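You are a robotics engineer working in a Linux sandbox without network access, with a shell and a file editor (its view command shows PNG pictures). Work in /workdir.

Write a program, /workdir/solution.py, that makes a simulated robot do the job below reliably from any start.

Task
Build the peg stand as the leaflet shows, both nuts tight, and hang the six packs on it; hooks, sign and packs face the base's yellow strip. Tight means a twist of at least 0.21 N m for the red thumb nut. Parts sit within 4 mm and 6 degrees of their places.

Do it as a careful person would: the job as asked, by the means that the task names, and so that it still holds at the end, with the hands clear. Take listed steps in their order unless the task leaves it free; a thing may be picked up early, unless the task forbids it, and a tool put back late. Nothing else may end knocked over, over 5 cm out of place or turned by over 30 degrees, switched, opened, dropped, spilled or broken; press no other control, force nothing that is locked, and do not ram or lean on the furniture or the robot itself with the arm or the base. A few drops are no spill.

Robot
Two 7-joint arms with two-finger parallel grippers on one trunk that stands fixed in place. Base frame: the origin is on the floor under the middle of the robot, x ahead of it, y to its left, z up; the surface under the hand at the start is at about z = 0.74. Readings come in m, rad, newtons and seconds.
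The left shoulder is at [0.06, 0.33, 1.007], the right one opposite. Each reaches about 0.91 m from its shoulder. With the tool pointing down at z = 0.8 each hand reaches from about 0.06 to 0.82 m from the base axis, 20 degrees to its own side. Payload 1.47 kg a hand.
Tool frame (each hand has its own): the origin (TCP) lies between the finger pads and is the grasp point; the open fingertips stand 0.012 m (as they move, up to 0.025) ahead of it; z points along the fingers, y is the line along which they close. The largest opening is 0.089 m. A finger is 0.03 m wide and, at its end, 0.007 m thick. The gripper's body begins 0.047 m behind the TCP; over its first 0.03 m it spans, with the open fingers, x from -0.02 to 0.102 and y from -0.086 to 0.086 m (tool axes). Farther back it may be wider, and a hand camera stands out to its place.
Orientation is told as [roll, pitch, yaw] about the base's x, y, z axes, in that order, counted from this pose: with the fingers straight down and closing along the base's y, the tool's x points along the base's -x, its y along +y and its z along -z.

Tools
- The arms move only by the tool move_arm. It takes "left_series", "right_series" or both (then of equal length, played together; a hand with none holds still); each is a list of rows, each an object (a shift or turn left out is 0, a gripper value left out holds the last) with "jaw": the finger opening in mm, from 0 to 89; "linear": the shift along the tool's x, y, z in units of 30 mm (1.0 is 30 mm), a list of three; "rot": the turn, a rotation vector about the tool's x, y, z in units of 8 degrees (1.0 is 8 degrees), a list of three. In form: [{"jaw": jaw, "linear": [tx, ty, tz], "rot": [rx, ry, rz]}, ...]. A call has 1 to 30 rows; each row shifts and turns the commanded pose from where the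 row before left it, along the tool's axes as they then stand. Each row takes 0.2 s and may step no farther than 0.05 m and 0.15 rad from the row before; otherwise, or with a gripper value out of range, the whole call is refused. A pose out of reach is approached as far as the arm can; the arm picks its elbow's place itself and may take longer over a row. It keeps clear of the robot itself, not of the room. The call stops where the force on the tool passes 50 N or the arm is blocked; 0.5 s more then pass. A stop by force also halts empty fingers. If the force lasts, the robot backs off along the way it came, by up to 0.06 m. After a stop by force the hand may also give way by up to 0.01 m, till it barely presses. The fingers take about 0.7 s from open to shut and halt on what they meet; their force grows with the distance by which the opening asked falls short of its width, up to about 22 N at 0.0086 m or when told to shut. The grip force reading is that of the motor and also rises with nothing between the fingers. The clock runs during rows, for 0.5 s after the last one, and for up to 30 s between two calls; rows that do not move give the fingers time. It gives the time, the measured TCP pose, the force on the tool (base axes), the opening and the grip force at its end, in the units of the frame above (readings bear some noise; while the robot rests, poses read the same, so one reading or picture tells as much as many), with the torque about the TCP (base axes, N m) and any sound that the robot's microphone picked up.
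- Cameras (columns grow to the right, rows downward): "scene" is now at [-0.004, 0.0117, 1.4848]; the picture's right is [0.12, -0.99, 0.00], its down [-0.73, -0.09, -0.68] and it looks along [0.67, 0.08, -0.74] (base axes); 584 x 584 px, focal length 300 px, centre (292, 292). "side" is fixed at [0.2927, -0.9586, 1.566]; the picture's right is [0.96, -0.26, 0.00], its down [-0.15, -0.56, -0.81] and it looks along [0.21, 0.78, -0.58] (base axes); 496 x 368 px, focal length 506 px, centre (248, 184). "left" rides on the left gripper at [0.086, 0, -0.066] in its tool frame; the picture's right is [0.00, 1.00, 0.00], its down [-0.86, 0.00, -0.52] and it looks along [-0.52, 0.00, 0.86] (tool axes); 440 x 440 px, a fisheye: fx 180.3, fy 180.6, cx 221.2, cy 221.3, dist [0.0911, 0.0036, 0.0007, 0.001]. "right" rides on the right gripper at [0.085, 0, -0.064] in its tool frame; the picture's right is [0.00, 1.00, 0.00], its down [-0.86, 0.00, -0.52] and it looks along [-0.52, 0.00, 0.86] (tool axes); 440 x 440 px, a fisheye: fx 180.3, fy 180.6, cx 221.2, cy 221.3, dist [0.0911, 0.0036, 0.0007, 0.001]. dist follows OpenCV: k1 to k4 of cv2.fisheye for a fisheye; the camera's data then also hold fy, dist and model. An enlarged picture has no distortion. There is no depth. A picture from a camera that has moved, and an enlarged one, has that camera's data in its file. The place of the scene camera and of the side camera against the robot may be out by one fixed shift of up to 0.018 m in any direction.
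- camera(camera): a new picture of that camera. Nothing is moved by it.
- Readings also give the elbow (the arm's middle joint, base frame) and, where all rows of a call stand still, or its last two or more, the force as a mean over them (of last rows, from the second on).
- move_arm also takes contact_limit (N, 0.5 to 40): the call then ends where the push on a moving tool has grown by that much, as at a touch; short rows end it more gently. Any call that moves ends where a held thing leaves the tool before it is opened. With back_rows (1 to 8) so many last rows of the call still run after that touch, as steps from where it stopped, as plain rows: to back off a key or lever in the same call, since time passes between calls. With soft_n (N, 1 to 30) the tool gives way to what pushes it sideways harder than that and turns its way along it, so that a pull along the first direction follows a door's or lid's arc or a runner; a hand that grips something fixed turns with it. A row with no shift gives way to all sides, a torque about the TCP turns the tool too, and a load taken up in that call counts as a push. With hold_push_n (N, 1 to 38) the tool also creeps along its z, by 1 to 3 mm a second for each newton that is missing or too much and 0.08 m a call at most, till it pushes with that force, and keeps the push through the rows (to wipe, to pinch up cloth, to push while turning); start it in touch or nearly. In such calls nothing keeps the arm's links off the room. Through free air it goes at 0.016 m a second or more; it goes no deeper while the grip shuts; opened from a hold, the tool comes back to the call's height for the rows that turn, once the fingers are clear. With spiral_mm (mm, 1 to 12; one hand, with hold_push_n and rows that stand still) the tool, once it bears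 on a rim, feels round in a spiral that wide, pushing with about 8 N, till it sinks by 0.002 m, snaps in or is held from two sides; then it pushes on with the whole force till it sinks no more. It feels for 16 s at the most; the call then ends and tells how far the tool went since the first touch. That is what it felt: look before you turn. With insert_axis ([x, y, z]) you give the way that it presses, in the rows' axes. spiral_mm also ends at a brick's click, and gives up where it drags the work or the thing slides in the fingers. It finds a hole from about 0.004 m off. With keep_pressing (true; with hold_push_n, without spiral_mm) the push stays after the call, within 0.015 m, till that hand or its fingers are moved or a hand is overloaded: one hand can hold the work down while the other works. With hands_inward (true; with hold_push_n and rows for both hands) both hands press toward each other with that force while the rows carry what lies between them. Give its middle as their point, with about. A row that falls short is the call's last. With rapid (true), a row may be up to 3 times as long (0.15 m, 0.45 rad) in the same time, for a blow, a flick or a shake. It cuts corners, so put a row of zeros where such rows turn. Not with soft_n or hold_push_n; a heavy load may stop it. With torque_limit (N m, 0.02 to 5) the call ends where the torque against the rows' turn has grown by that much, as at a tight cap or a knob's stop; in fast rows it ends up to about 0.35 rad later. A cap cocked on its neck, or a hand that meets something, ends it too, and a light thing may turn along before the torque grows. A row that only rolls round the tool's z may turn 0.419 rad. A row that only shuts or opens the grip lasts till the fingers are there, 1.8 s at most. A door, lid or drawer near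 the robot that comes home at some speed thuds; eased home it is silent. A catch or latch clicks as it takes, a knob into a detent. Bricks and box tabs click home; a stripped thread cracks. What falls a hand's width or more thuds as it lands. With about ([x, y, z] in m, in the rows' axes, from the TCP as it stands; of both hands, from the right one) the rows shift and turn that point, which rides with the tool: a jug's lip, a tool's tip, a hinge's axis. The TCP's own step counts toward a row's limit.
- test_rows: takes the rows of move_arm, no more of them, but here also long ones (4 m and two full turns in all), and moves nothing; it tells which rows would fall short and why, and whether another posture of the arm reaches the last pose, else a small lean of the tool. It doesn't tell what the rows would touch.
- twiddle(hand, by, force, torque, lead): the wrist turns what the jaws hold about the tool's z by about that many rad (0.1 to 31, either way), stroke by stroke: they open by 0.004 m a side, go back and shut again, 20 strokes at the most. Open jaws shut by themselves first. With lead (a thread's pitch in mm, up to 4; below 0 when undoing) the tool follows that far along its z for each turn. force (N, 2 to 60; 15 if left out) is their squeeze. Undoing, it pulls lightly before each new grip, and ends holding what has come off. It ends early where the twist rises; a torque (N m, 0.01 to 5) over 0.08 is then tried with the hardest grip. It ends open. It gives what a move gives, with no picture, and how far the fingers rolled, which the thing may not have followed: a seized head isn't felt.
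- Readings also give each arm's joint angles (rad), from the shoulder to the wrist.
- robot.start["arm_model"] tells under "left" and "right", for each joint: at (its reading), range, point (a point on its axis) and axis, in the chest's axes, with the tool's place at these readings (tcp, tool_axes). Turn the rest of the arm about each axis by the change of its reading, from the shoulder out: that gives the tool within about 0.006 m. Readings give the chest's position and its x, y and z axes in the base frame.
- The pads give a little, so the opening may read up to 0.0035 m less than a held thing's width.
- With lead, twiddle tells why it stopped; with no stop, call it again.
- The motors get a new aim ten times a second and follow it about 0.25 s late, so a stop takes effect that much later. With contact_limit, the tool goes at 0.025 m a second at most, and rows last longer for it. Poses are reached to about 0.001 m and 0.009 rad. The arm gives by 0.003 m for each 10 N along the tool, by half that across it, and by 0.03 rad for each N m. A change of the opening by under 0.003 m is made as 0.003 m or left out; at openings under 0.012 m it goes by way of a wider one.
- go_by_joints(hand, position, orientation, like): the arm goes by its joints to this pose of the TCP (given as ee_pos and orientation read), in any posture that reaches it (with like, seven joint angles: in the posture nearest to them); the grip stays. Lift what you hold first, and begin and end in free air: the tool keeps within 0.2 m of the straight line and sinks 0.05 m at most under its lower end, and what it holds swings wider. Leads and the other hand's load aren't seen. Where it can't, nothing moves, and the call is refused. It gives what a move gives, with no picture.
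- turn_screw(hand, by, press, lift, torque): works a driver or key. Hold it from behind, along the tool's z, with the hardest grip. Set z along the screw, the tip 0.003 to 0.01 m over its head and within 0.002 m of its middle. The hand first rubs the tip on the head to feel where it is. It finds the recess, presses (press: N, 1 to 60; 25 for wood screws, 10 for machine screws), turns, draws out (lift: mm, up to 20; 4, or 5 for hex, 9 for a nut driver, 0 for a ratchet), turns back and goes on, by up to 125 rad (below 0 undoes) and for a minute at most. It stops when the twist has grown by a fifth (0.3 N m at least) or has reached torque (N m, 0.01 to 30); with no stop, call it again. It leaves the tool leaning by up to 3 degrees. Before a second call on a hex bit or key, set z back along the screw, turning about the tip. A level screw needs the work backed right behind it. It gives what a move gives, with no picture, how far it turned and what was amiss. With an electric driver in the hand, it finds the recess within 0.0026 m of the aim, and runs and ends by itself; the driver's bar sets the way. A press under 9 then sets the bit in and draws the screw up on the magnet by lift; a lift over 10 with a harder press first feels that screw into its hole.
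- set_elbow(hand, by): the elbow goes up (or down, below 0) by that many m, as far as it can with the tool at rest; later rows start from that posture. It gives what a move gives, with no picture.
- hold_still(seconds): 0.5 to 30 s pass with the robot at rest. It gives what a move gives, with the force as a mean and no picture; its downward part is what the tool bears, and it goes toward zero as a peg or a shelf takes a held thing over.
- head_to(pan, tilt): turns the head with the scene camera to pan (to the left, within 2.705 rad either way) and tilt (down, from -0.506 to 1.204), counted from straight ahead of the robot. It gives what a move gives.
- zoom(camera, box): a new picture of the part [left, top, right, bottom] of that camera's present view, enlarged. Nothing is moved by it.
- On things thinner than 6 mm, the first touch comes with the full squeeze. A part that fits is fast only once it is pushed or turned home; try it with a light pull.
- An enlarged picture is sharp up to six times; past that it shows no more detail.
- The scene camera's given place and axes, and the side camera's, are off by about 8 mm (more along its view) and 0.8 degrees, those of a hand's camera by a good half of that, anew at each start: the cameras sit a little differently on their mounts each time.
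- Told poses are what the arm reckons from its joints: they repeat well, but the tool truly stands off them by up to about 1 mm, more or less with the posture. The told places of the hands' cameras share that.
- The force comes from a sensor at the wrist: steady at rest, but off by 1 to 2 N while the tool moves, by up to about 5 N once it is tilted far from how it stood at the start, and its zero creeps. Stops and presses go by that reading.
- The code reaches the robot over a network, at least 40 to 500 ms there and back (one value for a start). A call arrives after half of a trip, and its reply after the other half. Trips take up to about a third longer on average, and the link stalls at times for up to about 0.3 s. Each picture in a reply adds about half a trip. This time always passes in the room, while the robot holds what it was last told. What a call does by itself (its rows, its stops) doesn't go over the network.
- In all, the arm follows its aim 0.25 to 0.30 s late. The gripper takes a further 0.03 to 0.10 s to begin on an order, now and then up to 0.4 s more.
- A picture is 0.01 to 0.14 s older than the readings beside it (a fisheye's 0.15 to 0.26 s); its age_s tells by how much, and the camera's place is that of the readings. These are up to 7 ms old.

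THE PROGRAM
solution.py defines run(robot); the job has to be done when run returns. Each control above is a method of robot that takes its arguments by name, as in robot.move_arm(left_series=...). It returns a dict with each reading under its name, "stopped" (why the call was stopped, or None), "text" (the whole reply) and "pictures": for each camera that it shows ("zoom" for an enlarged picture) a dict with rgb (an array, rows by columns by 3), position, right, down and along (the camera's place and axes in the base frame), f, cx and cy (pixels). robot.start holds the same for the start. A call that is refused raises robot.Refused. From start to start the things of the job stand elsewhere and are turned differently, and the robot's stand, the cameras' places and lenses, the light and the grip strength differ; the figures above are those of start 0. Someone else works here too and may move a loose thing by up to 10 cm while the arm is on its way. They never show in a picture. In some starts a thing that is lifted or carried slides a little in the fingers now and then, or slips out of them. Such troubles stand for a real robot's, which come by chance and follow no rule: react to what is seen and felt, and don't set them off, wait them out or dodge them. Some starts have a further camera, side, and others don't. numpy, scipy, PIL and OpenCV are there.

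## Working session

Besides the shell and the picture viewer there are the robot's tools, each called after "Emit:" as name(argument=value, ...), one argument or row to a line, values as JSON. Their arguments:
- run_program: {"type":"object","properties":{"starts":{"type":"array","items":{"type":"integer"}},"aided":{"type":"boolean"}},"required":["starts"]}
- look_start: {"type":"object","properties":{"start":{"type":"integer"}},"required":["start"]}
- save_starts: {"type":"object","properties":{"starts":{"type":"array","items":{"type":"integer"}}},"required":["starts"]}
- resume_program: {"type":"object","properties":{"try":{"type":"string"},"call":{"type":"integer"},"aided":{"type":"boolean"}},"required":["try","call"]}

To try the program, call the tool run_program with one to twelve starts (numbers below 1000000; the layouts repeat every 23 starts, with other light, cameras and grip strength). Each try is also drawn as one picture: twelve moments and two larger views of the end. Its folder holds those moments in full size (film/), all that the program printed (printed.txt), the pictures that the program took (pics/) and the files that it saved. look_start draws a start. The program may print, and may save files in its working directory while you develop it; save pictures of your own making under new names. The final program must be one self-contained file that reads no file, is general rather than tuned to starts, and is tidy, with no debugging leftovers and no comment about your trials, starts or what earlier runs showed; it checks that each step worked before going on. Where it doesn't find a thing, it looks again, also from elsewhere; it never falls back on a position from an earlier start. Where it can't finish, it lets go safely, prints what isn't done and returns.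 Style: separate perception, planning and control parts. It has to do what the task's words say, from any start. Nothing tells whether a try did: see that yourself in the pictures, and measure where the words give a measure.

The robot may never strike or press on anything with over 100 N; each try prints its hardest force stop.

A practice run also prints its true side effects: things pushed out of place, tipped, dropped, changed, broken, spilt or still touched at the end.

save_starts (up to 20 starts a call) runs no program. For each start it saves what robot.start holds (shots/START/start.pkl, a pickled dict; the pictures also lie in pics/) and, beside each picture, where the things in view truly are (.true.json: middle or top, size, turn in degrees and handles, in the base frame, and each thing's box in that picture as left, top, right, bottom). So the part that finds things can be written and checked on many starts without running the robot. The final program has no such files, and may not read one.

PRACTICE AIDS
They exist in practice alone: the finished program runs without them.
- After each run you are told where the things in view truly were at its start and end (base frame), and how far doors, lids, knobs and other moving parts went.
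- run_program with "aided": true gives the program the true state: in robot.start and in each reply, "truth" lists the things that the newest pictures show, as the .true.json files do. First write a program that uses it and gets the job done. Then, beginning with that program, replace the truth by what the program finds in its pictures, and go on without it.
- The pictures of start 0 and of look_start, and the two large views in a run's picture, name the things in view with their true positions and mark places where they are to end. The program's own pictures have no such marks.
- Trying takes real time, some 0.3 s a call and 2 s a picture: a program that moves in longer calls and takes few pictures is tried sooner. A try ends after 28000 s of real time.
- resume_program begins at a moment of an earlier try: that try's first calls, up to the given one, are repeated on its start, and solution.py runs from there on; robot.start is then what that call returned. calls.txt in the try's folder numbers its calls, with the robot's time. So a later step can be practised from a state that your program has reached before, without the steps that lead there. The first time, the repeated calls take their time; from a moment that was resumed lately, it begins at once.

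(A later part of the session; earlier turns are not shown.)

```bash
cd /workdir && cat build.sh && wc -l src/*.py && cat src/a_geometry.py src/b_parts.py
```

```text
#!/bin/bash
# ./build.sh final | dev | <experiment file>
cd /workdir; cat src/*.py > solution.py
if [ "$1" != final ]; then cat dev/spy.py >> solution.py; [ "$1" != dev ] && cat "$1" >> solution.py; fi
python3 -m py_compile solution.py && rm -rf __pycache__; wc -l solution.py
   280 src/a_geometry.py
   285 src/b_parts.py
   463 src/c_vision.py
   233 src/d_world.py
   194 src/e_observer.py
   555 src/f_planning.py
   159 src/g_control.py
   414 src/h_job.py
  2583 total
"""Builds the peg stand from its leaflet and hangs the six packs on it.

Layout: geometry and part models, perception, planning, control, and the job itself.
Part frames: x to the right as seen from the front, y to the back, z up.
"""
import collections
import contextlib
import functools
import itertools
import math

import cv2
import numpy as np
from scipy.spatial.transform import Rotation

# ---------------------------------------------------------------------------
# Geometry
# ---------------------------------------------------------------------------

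MM = 0.001
DEG = math.pi / 180
EX, EY, EZ = np.eye(3)
FINGERS_DOWN = np.diag([-1.0, 1.0, -1.0])


def unit(v):
    return np.asarray(v, float) / np.linalg.norm(v)


def turn(rotvec):
    return Rotation.from_rotvec(rotvec).as_matrix()


def rotvec(matrix):
    return Rotation.from_matrix(matrix[:3, :3]).as_rotvec()


def frame(position=(0, 0, 0), axes=None):
    pose = np.eye(4)
    pose[:3, 3] = position
    if axes is not None:
        pose[:3, :3] = axes
    return pose


def flat(x, y, z, yaw=0.0):
    return frame((x, y, z), turn(yaw * EZ))


def mm(x=0.0, y=0.0, z=0.0):
    return frame((x * MM, y * MM, z * MM))


def spin(axis, angle):
    return frame(axes=turn(np.asarray(axis, float) * angle))


def inverse(pose):
    return frame(-pose[:3, :3].T @ pose[:3, 3], pose[:3, :3].T)


def apply(pose, points):
    return np.asarray(points, float) @ pose[:3, :3].T + pose[:3, 3]


def moved(poses, offset):
    """The poses shifted by an offset in base axes."""
    poses = np.array(poses)
    poses[..., :3, 3] += offset
    return poses


def raised(pose, height):
    return moved(pose, height * EZ)


def nudged(pose, twist):
    """The pose shifted and turned by a twist in its own axes; or many poses, by as many twists."""
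    steps = np.zeros((*twist.shape[:-1], 4, 4))
    steps[..., :3, :3] = turn(twist[..., 3:].reshape(-1, 3)).reshape(steps[..., :3, :3].shape)
    steps[..., :3, 3], steps[..., 3, 3] = twist[..., :3], 1
    return pose @ steps


def twist_between(a, b):
    step = inverse(a) @ b
    return np.r_[step[:3, 3], rotvec(step)]


def gap(a, b):
    """Distance and angle between two poses."""
    twist = twist_between(a, b)
    return np.linalg.norm(twist[:3]), np.linalg.norm(twist[3:])


def blend(a, b, share):
    return frame(a[:3, 3] + share * (b[:3, 3] - a[:3, 3]),
                 a[:3, :3] @ turn(share * twist_between(a, b)[3:]))


def yaw_of(pose):
    return math.atan2(pose[1, 0], pose[0, 0])


def lean_of(pose):
    return math.acos(np.clip(pose[2, 2], -1, 1))


def wrap(angle):
    return (angle + math.pi) % (2 * math.pi) - math.pi


def tool_axes(yaw=0.0, pitch=0.0, roll=0.0):
    """Fingers down at this yaw; a positive pitch points them away from the hand camera's side."""
    return turn(yaw * EZ) @ turn(-pitch * EY) @ turn(roll * EX) @ FINGERS_DOWN


def separation(poses, boxes, bodies, far=0.03):
    """For each pose, how far the boxes that it carries stay from the bodies (at most `far`)."""
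    poses = np.reshape(poses, (-1, 4, 4))
    least = np.full(len(poses), far)
    if not bodies:
        return least
    axes_b = np.concatenate([np.broadcast_to(b.pose[:3, :3], (len(b.shape.solids), 3, 3)) for b in bodies])
    centre_b = np.concatenate([apply(b.pose, b.shape.solids.mean(1)) for b in bodies])
    half_b = np.concatenate([np.ptp(b.shape.solids, axis=1) / 2 for b in bodies])
    extent_b = np.einsum('mij,mj->mi', np.abs(axes_b), half_b)
    half_a = np.ptp(boxes, axis=1) / 2
    for first in range(0, len(poses), 500):
        axes_a = poses[first:first + 500, :3, :3]
        centre_a = np.einsum('pij,kj->pki', axes_a, boxes.mean(1)) + poses[first:first + 500, None, :3, 3]
        extent_a = np.einsum('pij,kj->pki', np.abs(axes_a), half_a) + far
        near = np.flatnonzero(np.all((centre_b - extent_b < (centre_a + extent_a).max((0, 1)))
                                     & (centre_b + extent_b > (centre_a - extent_a).min((0, 1))), 1))
        p, k, m = np.nonzero(np.all(np.abs(centre_a[:, :, None] - centre_b[near])
                                    < extent_a[:, :, None] + extent_b[near], -1))
        m = near[m]
        between = np.einsum('nij,ni->nj', axes_a[p], centre_b[m] - centre_a[p, k])
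        sides_b = np.einsum('nij,nik->nkj', axes_a[p], axes_b[m])
        crossed = np.cross(np.eye(3)[:, None], sides_b[:, None]).reshape(-1, 9, 3)
        lines = np.concatenate([np.broadcast_to(np.eye(3), sides_b.shape), sides_b, crossed], 1)
        length = np.linalg.norm(lines, axis=2)
        apart = (np.abs(lines @ between[..., None]) - np.abs(lines) @ half_a[k, :, None]
                 - np.abs(lines @ sides_b.swapaxes(1, 2)) @ half_b[m, :, None])[..., 0]
        np.minimum.at(least, first + p, np.where(length > 0.01, apart / (length + 1e-9), -1.0).max(1))
    return least


Mark = collections.namedtuple('Mark', 'colour point weight face other_face')


class Shape:
    """A thing's solid boxes, points on its edges and coloured marks. Given in mm, kept in m."""

    def __init__(self, kind, colour=None, folds=1, pitch=2.0):
        self.kind, self.colour, self.folds, self.pitch = kind, colour, folds, pitch
        self.points = np.zeros((0, 3))
        self.tangents = np.zeros((0, 3))
        self.radii = np.zeros(0)
        self.solids = np.zeros((0, 2, 3))
        self.marks = []
        self.rests, self.rockings, self.grips = [np.eye(4)], [], []

    def middle(self):
        return (self.solids[:, 0].min(0) + self.solids[:, 1].max(0)) / 2

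    def radius(self):
        return np.linalg.norm(self.solids[:, 1].max(0) - self.middle)

    def corners(self):
        picks = np.array(list(itertools.product((0, 1), repeat=3)))
        return self.solids[:, picks, range(3)].reshape(-1, 3)

    def _add(self, points, tangents, radii=0.0):
        self.points = np.vstack([self.points, points * MM])
        self.tangents = np.vstack([self.tangents, np.broadcast_to(tangents, points.shape)])
        self.radii = np.r_[self.radii, np.broadcast_to(radii, len(points)) * MM]

    def line(self, a, b, radius=0.0):
        a, b = np.array(a, float), np.array(b, float)
        length = np.linalg.norm(b - a)
        if length > 4.3:
            count = int(np.clip(length / self.pitch + 0.3, 2, 40))
            along = np.linspace(1.2 / length, 1 - 1.2 / length, count)
            self._add(a + along[:, None] * (b - a), unit(b - a), radius)

    def rectangle(self, xs, ys, z):
        corners = [(xs[i], ys[j], z) for i, j in ((0, 0), (1, 0), (1, 1), (0, 1), (0, 0))]
        for a, b in zip(corners, corners[1:]):
            self.line(a, b)

    def rod(self, a, b, radius):
        for side in (-radius, radius):
            self.line(a, b, side)

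    def circle(self, centre, axis, radius, count=24):
        u = unit(np.cross(axis, EX if abs(axis[0]) < 0.9 else EY))
        v = np.cross(unit(axis), u)
        angle = np.arange(count)[:, None] * 2 * math.pi / count
        self._add(centre + radius * (np.cos(angle) * u + np.sin(angle) * v),
                  np.cos(angle) * v - np.sin(angle) * u)

    def solid(self, xs, ys, zs):
        self.solids = np.vstack([self.solids, [np.sort([xs, ys, zs]).T * MM]])

    def box(self, xs, ys, zs, foot=True):
        self.solid(xs, ys, zs)
        for z in zs if foot else zs[1:]:
            self.rectangle(xs, ys, z)
        for x, y in itertools.product(xs, ys):
            self.line((x, y, zs[0]), (x, y, zs[1]))

    def mark(self, colour, points, weight=1.0, face=(0, 0, 0), other_face=(0, 0, 0)):
        """Points that show a colour (or, with a negative weight, do not).

        With faces given they count only where just one of the two is turned to the camera.
        """
        points = np.reshape(list(points), (-1, 3))
        self.marks += [Mark(colour, p * MM, weight / len(points), face, other_face) for p in points]

    def paint(self, colour, xs, ys, zs, weight=1.0, halo=4.0):
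        """Marks a box as coloured, and the space just beyond its silhouette as not."""
        spans = np.array([xs, ys, zs], float)
        inner = [np.linspace(a + 2, b - 2, int(np.clip((b - a) / 20 + 1.5, 2, 6))) if b - a > 6
                 else [(a + b) / 2] for a, b in spans]
        self.mark(colour, itertools.product(*inner), weight)
        for i, j in itertools.combinations(range(3), 2) if halo else ():
            for a, b in itertools.product((-1, 1), repeat=2):
                places = list(inner)
                places[i], places[j] = [spans[i, max(a, 0)] + a * halo], [spans[j, max(b, 0)] + b * halo]
                self.mark(colour, itertools.product(*places), -weight * len(inner[3 - i - j]) / 20,
                          a * np.eye(3)[i], b * np.eye(3)[j])

    def lying(self, *turns):
        """Its poses when it lies turned like this on a level surface, over the origin."""
        return [moved(pose, -np.r_[apply(pose, self.middle)[:2], apply(pose, self.corners())[:, 2].min()])
                for pose in turns]

    def include(self, other, offset):
        """Adds another shape at an offset (m)."""
        self.points = np.vstack([self.points, other.points + offset])
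        self.tangents = np.vstack([self.tangents, other.tangents])
        self.radii = np.r_[self.radii, other.radii]
        self.solids = np.vstack([self.solids, other.solids + offset])
        self.marks += [mark._replace(point=mark.point + offset) for mark in other.marks]

    def twins(self, pose):
        """The poses in which it looks the same as in this one."""
        if self.kind == 'bar' and pose[2, 2] < 0:
            pose = pose @ frame(self.middle) @ spin(EX, math.pi) @ frame(-self.middle)
        if self.folds > 4 and lean_of(pose) > 8 * DEG:
            pose = pose @ spin(EZ, math.atan2(pose[2, 1], pose[2, 0]))
        return np.array([pose @ spin(EZ, 2 * math.pi * k / self.folds) for k in range(self.folds)])


class Body:
    """A shape at a pose in the base frame; `slot` is its place in the stand once it is mounted."""

    def __init__(self, shape, pose=None):
        self.shape, self.kind, self.pose, self.slot, self.airborne = shape, shape.kind, pose, None, False

    def at(self, pose):
        return Body(self.shape, pose)

    @property
    def position(self):
        return self.pose[:3, 3]

    @property
    def middle(self):
        return apply(self.pose, self.shape.middle)

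    @property
    def corners(self):
        return apply(self.pose, self.shape.corners())

    def clearance(self, bodies, far=0.03):
        return separation(self.pose, self.shape.solids, bodies, far)[0]


# ---------------------------------------------------------------------------
# Models of the parts, the fixtures and the hand (mm)
# ---------------------------------------------------------------------------

TABLE_Z = 0.74
UP = np.eye(4)
COLOURS = ('green', 'pink', 'blue')
STUD_X, HOOK_X, PACK_Y = (-130, 130), (-80, 0, 80), (-27, -51.7)
FRAME_Y, SOCKET_FLOOR, POST_TOP, BAR_TOP, RAIL_TOP, STUD_TIP = 40, 10, 155, 171, 179, 191
PACK_HOLE, ROD_Z = 94, -14
TRAY_PLACES = list(itertools.product((-45, 45), (-65, 0, 65)))


def fingertip(opening):
    """How far the fingertips stand ahead of the TCP (mm) at an opening (mm)."""
    return math.sqrt(52 ** 2 - (opening / 2 - 10) ** 2) - 26.8


@functools.lru_cache(None)
def hand_shape(opening, pad=0.0, whole=True):
    """The gripper in its tool frame, grown by `pad` except round the fingers; fingers alone unless `whole`."""
    shape, inner, tip = Shape('hand'), opening / 2, fingertip(opening)
    for side in (-1, 1):
        shape.solid((-15, 15), (side * inner, side * (inner + 7)), (tip - 10, tip))
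        shape.solid((-15, 15), (side * inner, side * (inner + 14)), (tip - 40, tip - 10))
        shape.solid((-15, 15), (side * (inner + 3), side * (inner + 18)), (tip - 55, tip - 40))
        shape.solid((-8, 8), (side * (inner + 10), side * (inner + 32 + pad)), (-47, tip - 45))
        shape.solid((-8, 8), (side * 20, side * (min(inner + 50, 88) + pad)), (-80, tip - 58))
    body = (((-24, 24), 52, (-80, -47)), ((-38, 38), 52, (-150, -80)), ((-58, -30), 20, (-140, -85)),
            ((-46, 46), 46, (-290, -150)), ((38, 80), 8, (-130, -85)), ((75, 110), 14, (-98, -62)))
    for xs, y, zs in body if whole else body[:1]:
        shape.solid((xs[0] - pad, xs[1] + pad), (-y - pad, y + pad), (zs[0] - pad, zs[1] + pad))
    return shape


def block(kind, xs, ys, zs):
    shape = Shape(kind)
    shape.solid(xs, ys, zs)
    return shape


Grip = collections.namedtuple('Grip', 'pose width opening squeeze cost firm')


def add_grips(shape, point, across, width, gap, pitches, overlaps, offsets=(0,), toward=-EZ, give=None, cost=0.0,
              firm=True):
    """Grips that close along `across` on a point, the fingers pitched about that line (mm, degrees).

    The fingertips pass the point by an overlap, and the pads' middles lie beside it by an offset. A soft
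    thing is squeezed only by `give`. Only a firm grip is good enough to mount the part with.
    """
    for side, pitch, overlap, offset in itertools.product((1, -1), pitches, overlaps, offsets):
        z = turn(across * pitch * DEG) @ toward
        x = np.cross(across, z)
        position = point - z * (fingertip(width) - overlap) + x * offset
        pose = frame(position * MM, np.column_stack([side * x, side * across, z]))
        if separation(pose, hand_shape(width + 1).solids, [Body(shape, UP)])[0] > -0.2 * MM:
            weakness = abs(offset) / 20 + (max(overlaps) - overlap) / 12
            shape.grips.append(Grip(pose, width, width + 2 * gap, width - give if give else 0.0, cost + weakness, firm))


def both_ways(*angles):
    return sorted({side * angle for angle in angles for side in (-1, 1)})


def base_shape():
    shape = Shape('base', 'black')
    shape.box((-150, 150), (-70, 70), (0, SOCKET_FLOOR), foot=False)
    shape.rectangle((-130, 130), (-64, -46), 10.5)
    for x in STUD_X:
        shape.box((x - 12.1, x + 12.1), (FRAME_Y - 12.1, FRAME_Y + 12.1), (SOCKET_FLOOR, 44), foot=False)
        shape.rectangle((x - 8.35, x + 8.35), (FRAME_Y - 8.35, FRAME_Y + 8.35), 44)
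    shape.paint('black', (-150, 150), (-70, 70), (5, 10))
    shape.mark('yellow', itertools.product((-124, -105, -90, 90, 105, 124), (-55,), (10,)), 1.2)
    for x, across in itertools.product(STUD_X, (EX, EY)):
        add_grips(shape, (x, FRAME_Y, 32), across, 24.2, 9, range(-45, 46, 15), (12,))
    return shape


def post_shape():
    shape = Shape('post', 'white', folds=4)
    shape.box((-8, 8), (-8, 8), (0, 145))
    shape.rod((0, 0, 145), (0, 0, 180), 2.9)
    shape.solid((-2.2, 2.2), (-2.2, 2.2), (145, 181))
    shape.paint('white', (-8, 8), (-8, 8), (0, 145))
    shape.rests = shape.lying(UP, spin(EY, 90 * DEG))
    add_grips(shape, (0, 0, 128), EY, 16.1, 11, range(0, 51, 10), (12,))
    for z in (128, 100, 70, 35):
        add_grips(shape, (0, 0, z), EY, 16.1, 4, (45, 58, 74, 90, 110), (5, 1, -2), cost=0.8 + abs(z - 100) / 100,
                  firm=z > 60)
    return shape


def bar_shape():
    shape = Shape('bar', 'white', folds=2)
    shape.box((-145, 145), (-10, 10), (0, 16))
    for x in STUD_X:
        shape.circle((x, 0, 16), EZ, 3.75)
    for x, side in itertools.product(HOOK_X, (-1, 1)):
        shape.box((x + side * 10.7, x + side * 14.3), (-12.4, 12.4), (0, 15.9))
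    shape.paint('white', (-145, 145), (-10, 10), (0, 16), halo=5)
    shape.mark('white', [(x, 0, 16) for x in STUD_X], -0.3)
    shape.rests = shape.lying(UP, spin(EX, 90 * DEG))
    for pitch, overlap in ((0, 6.3), (10, 3.8), (20, 1.4)):
        add_grips(shape, (0, 0, 8), EY, 24.7, 8, both_ways(pitch), (overlap,), cost=pitch / 25)
    for x, width in ((0, 24.7), (-40, 20.1), (40, 20.1), (-80, 24.7), (80, 24.7), (-112, 20.1), (112, 20.1)):
        add_grips(shape, (x, 0, 8), EY, width, 3.5, both_ways(0, 25), (6, 0), cost=1 + abs(x) / 80, firm=abs(x) < 50)
        add_grips(shape, (x, 0, 8), EZ, 16.1, 4, (0, 180), (6, 0), toward=EY, cost=1 + abs(x) / 80, firm=False)
    return shape


def sign_shape():
    shape = Shape('sign', 'yellow')
    shape.box((-145, 145), (-10, 10), (4, 8))
    shape.box((-85, 85), (-1.5, 1.5), (8, 53), foot=False)
    for side in (-1, 1):
        shape.circle((side * 130, 0, 8), EZ, 3.85)
        shape.box((side * 115, side * 145), (-10, 10), (0, 4))
    shape.paint('yellow', (-145, 145), (-10, 10), (3, 8))
    shape.paint('yellow', (-85, 85), (-1.5, 1.5), (44, 53), 0.6)
    tag = list(itertools.product((44, 58, 72), (0,), (20, 29, 38)))
    shape.mark('red', [(x, 0, 40) for x in (44, 58, 72)], 0.3, face=-EY)
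    shape.mark('yellow', tag, -0.5, face=-EY)
    shape.mark('yellow', [(-x, y, z) for x, y, z in tag], 0.6, face=EY)
    shape.rests = shape.lying(UP, spin(EX, 100.7 * DEG), spin(EX, -100.7 * DEG))
    shape.rockings = [mm(z=36.5) @ spin(EX, angle * DEG) @ mm(z=-34) for angle in (-18, -10, 10, 18)]
    add_grips(shape, (0, 0, 28), EY, 2.9, 14, range(-30, 31, 10), (12,))
    for x in (-55, 0, 55):
        add_grips(shape, (x, 0, 36), EY, 2.9, 6, both_ways(0, 35), (8,), cost=1 + abs(x) / 80)
        add_grips(shape, (x, 0, 28.5), EZ, 49.1, 4, (0, 180), (1, -2), toward=EY, cost=2, firm=False)
    for side in (-1, 1):
        add_grips(shape, (side * 92, 0, 6), EZ, 3.9, 6, (0, 180), (-3.5,), toward=EY, cost=1.3, firm=False)
        add_grips(shape, (side * 130, 0, 4), EZ, 8.1, 5, both_ways(0, 30, 150) + [180], (6, 0), toward=EY, cost=1, firm=False)
    return shape


def hook_shape():
    shape = Shape('hook', 'steel', pitch=1.5)
    shape.box((-10, 10), (-13, 13), (0, 2), foot=False)
    for side in (-1, 1):
        shape.box((-10, 10), (side * 10.8, side * 13), (-17, 0))
    shape.rod((0, -13, ROD_Z), (0, -63, ROD_Z), 2)
    shape.rod((0, -63, ROD_Z), (0, -73, -9), 2)
    shape.solid((-1.6, 1.6), (-65, -13), (ROD_Z - 1.6, ROD_Z + 1.6))
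    shape.circle((0, -73, -9), (0, -2, 1), 2)
    shape.solid((-1.3, 1.3), (-72.3, -67), (-12.5, -8.5))
    shape.mark('steel', itertools.product((-6, 6), (-12, 12), (-9, 0)))
    shape.mark('steel', [(0, y, ROD_Z) for y in range(-60, -15, 6)])
    shape.rests = shape.lying(*(spin(EY, k * 90 * DEG) for k in range(4)))
    add_grips(shape, (0, 0, -3), EY, 26.4, 8, range(-40, 41, 10), (5,))
    add_grips(shape, (0, 0, -4), EY, 26.4, 3.5, both_ways(0, 30, 55, 72, 90, 115, 140), (6, 1, -3), (0, -9, 9), cost=0.8)
    add_grips(shape, (0, 0, -7), EX, 20.1, 3.5, range(-135, 181, 45), (5, -1), cost=1.2, firm=False)
    for y, roll in itertools.product((-33, -55), range(0, 360, 30)):
        across, _, toward = turn(roll * DEG * EY).T
        add_grips(shape, (0, y, ROD_Z), across, 3.9, 4, both_ways(0, 25), (3,), toward=toward, cost=2.5, firm=False)
    return shape


def nut_shape():
    shape = Shape('nut', 'red', folds=16)
    for z, radius in ((5, 13.85), (16, 13.85), (0, 7), (16, 3.2), (0, 3.2)):
        shape.circle((0, 0, z), EZ, radius, int(10 + 2.2 * radius))
    for a, b in ((9.5, 9.5), (13, 3), (3, 13)):
        shape.solid((-a, a), (-b, b), (5, 16))
    shape.solid((-4.8, 4.8), (-4.8, 4.8), (0, 5))
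    for way in (turn(k * 45 * DEG * EZ) @ EX for k in range(8)):
        shape.mark('red', [11 * way + 7 * EZ, 11 * way + 14 * EZ])
        shape.mark('red', [6 * way + 16 * EZ], face=EZ)
        shape.mark('red', [5 * way], -1, face=-EZ)
        shape.mark('red', [16.5 * way + 18 * EZ], -1, way, EZ)
        shape.mark('red', [16.5 * way + 3 * EZ], -1, way, -EZ)
    shape.rests = shape.lying(UP, spin(EY, 90 * DEG), spin(EY, 180 * DEG))
    add_grips(shape, (0, 0, 10.5), EY, 28.1, 7, (0,), (7.5,))
    add_grips(shape, (0, 0, 10.5), EY, 28.1, 6, range(0, 106, 15), (7, 4), (0, -5, 5, -10, 10), cost=0.2, firm=False)
    add_grips(shape, (0, 0, 7.5), EY, 28.1, 6, (120, 135, 150, 180), (4,), (0, -5, 5, -10, 10), cost=0.5, firm=False)
    return shape


def pack_shape(colour):
    shape = Shape('pack', colour, pitch=3)
    shape.box((-28, 28), (-11, 11), (0, 77))
    shape.box((-28, 28), (-1.5, 1.5), (77, 108))
    for y in (-1.5, 1.5):
        shape.circle((0, y, PACK_HOLE), EY, 6, 20)
    shape.paint(colour, (-28, 28), (-1.5, 1.5), (72, 108))
    shape.mark(colour, itertools.product((-20, 0, 20), (-7, 7), (77,)), 0.4)
    for side in (-1, 1):
        shape.mark(colour, itertools.product((side * 28,), (-5, 5), (35, 50, 68)), 0.4, face=side * EX)
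    shape.mark('tinted', itertools.product((-23, -15, 15, 23), (-11,), (42, 54, 71)), 0.5, face=-EY)
    shape.mark('tinted', itertools.product((-23, -15, 15, 23), (11,), (42, 54, 71)), -1.2, face=EY)
    shape.rests = shape.lying(UP, *(spin(axis, side * 90 * DEG) for axis in (EX, EY) for side in (-1, 1)))
    add_grips(shape, (0, 0.5, 75), EX, 55.1, 6, (-25, -15, 0, 8, 15, 25, 35), (9,), (0, -4, 4, -8, 8), give=2.5)
    for z in (60, 35):
        add_grips(shape, (0, 0, z), EX, 55.1, 4, both_ways(42, 56, 72, 90, 115), (5, 0, -4), give=2.5, cost=1, firm=False)
    for x, z in ((-16, 60), (16, 60), (-16, 30), (16, 30)):
        add_grips(shape, (x, 0, z), EY, 21.3, 5, [np.sign(x) * pitch for pitch in (15, 42, 56, 72, 90, 115)], (4,),
                  give=2.5, cost=1.2, firm=False)
    return shape


def board_shape():
    shape = Shape('board', 'wood', pitch=4)
    shape.box((-95, 95), (-150, 110), (0, 12), foot=False)
    shape.box((-90, 90), (-10, 10), (12, 43), foot=False)
    for x in (-45, 45):
        shape.box((x - 14.5, x + 14.5), (65.5, 94.5), (12, 34), foot=False)
    shape.paint('wood', (-95, 95), (-150, 110), (0, 12))
    return shape


def tray_shape():
    shape = Shape('tray', 'wood', folds=2, pitch=4)
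    shape.solid((-93, 93), (-98, 98), (0, 4))
    for side in (-1, 1):
        shape.box((side * 88, side * 93), (-98, 98), (0, 25), foot=False)
        shape.box((-93, 93), (side * 93, side * 98), (0, 25), foot=False)
        for along in np.linspace(-85, 85, 6):
            for x, y, face in ((side * 91, along, side * EX), (along, side * 96, side * EY)):
                shape.mark('wood', [(x, y, 19)], 1 / 24)
                shape.mark('wood', [(x, y, 29) + 6 * face], -1 / 24, face, EZ)
                shape.mark('wood', [(x, y, -4) + 6 * face], -1 / 24, face, -EZ)
    shape.mark('goods', [(x + side * 16, y, 90) for x, y in TRAY_PLACES for side in (-1, 1)], 0.6)
    return shape


def leaflet_shape():
    shape = Shape('leaflet', 'white', pitch=8)
    shape.box((-211, 211), (0, 4), (0, 300))
    shape.mark('white', itertools.product((-200, -160, -35, 10, 195), (0,), (12, 45, 80)))
    shape.mark('white', itertools.product((-222, 222), (0,), (15, 45)), -0.5)
    shape.mark('white', itertools.product((-180, -60, 60, 180), (0,), (-12,)), -0.5)
    shape.mark('black', itertools.product((38, 165), (0,), (35, 50)), 0.6)
    shape.mark('yellow', itertools.product((60, 140), (0,), (19, 66)), 0.3)
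    shape.rests = [spin(EX, -30 * DEG)]
    return shape


SHAPES = {shape.kind: shape for shape in (
    base_shape(), post_shape(), bar_shape(), sign_shape(), hook_shape(), nut_shape(),
    board_shape(), tray_shape(), leaflet_shape())}
PACKS = {colour: pack_shape(colour) for colour in COLOURS}
PARTS = [*PACKS.values(), *(SHAPES[kind] for kind in ('bar', 'sign', 'post', 'hook', 'nut'))]
TABLE = Body(block('table', (-500, 2000), (-2000, 2000), (-200, 0)), flat(0, 0, TABLE_Z))


class Slot:
    """A part's place in the stand.

    `pose` is given in the base's frame, and `host` is the slot that it is measured from. `entry` is the
    way in, `mouth` the height (mm) at which the part could first touch, and `foci` are the points (mm)
    to look at, all in the slot's frame.
    """

    def __init__(self, name, shape, place, host=None, mouth=0.0, foci=((0, 0, 0),), entry=None):
        self.name, self.shape, self.pose, self.host = name, shape, mm(*place), host
        self.mouth, self.foci = mouth * MM, np.array(foci) * MM
        self.entry = [mm(z=mouth + 10)] if entry is None else entry


def leaflet_steps():
    """The slots in the leaflet's order."""
    sides = ('left', 'right')
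    base = Slot('base', SHAPES['base'], (0, 0, 0))
    posts = [Slot(f'{side} post', SHAPES['post'], (x, FRAME_Y, SOCKET_FLOOR), base, 34, [(0, 0, 35)])
             for side, x in zip(sides, STUD_X)]
    bar = Slot('cross bar', SHAPES['bar'], (0, FRAME_Y, POST_TOP), base, STUD_TIP - POST_TOP,
               [(x, 0, 40) for x in STUD_X])
    hooks = [Slot(f'hook for the {colour} packs', SHAPES['hook'], (x, FRAME_Y, BAR_TOP), bar, 17, [(0, -10, 5)])
             for colour, x in zip(COLOURS, HOOK_X)]
    sign = Slot('sign', SHAPES['sign'], (0, FRAME_Y, BAR_TOP), base, STUD_TIP - BAR_TOP,
                [(x, 0, 22) for x in STUD_X])
    nuts = [Slot(f'{side} nut', SHAPES['nut'], (x, FRAME_Y, RAIL_TOP), base, STUD_TIP - RAIL_TOP, [(0, 0, 15)])
            for side, x in zip(sides, STUD_X)]
    packs = []
    for (row, y), (colour, x, hook) in itertools.product(zip(('rear', 'front'), PACK_Y), zip(COLOURS, HOOK_X, hooks)):
        hole_z = ROD_Z - 3.5
        way = ((-95, -30), (-86, -9), (-73, -9), (-63, ROD_Z), (y, ROD_Z))
        packs.append(Slot(f'{row} {colour} pack', PACKS[colour], (x, FRAME_Y + y, BAR_TOP + hole_z - PACK_HOLE), hook,
                          foci=[(0, -55 - y, PACK_HOLE)], entry=[mm(0, a - y, b - hole_z) for a, b in way]))
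    return [base, *posts, bar, *hooks, sign, *nuts, *packs]


STEPS = leaflet_steps()
```

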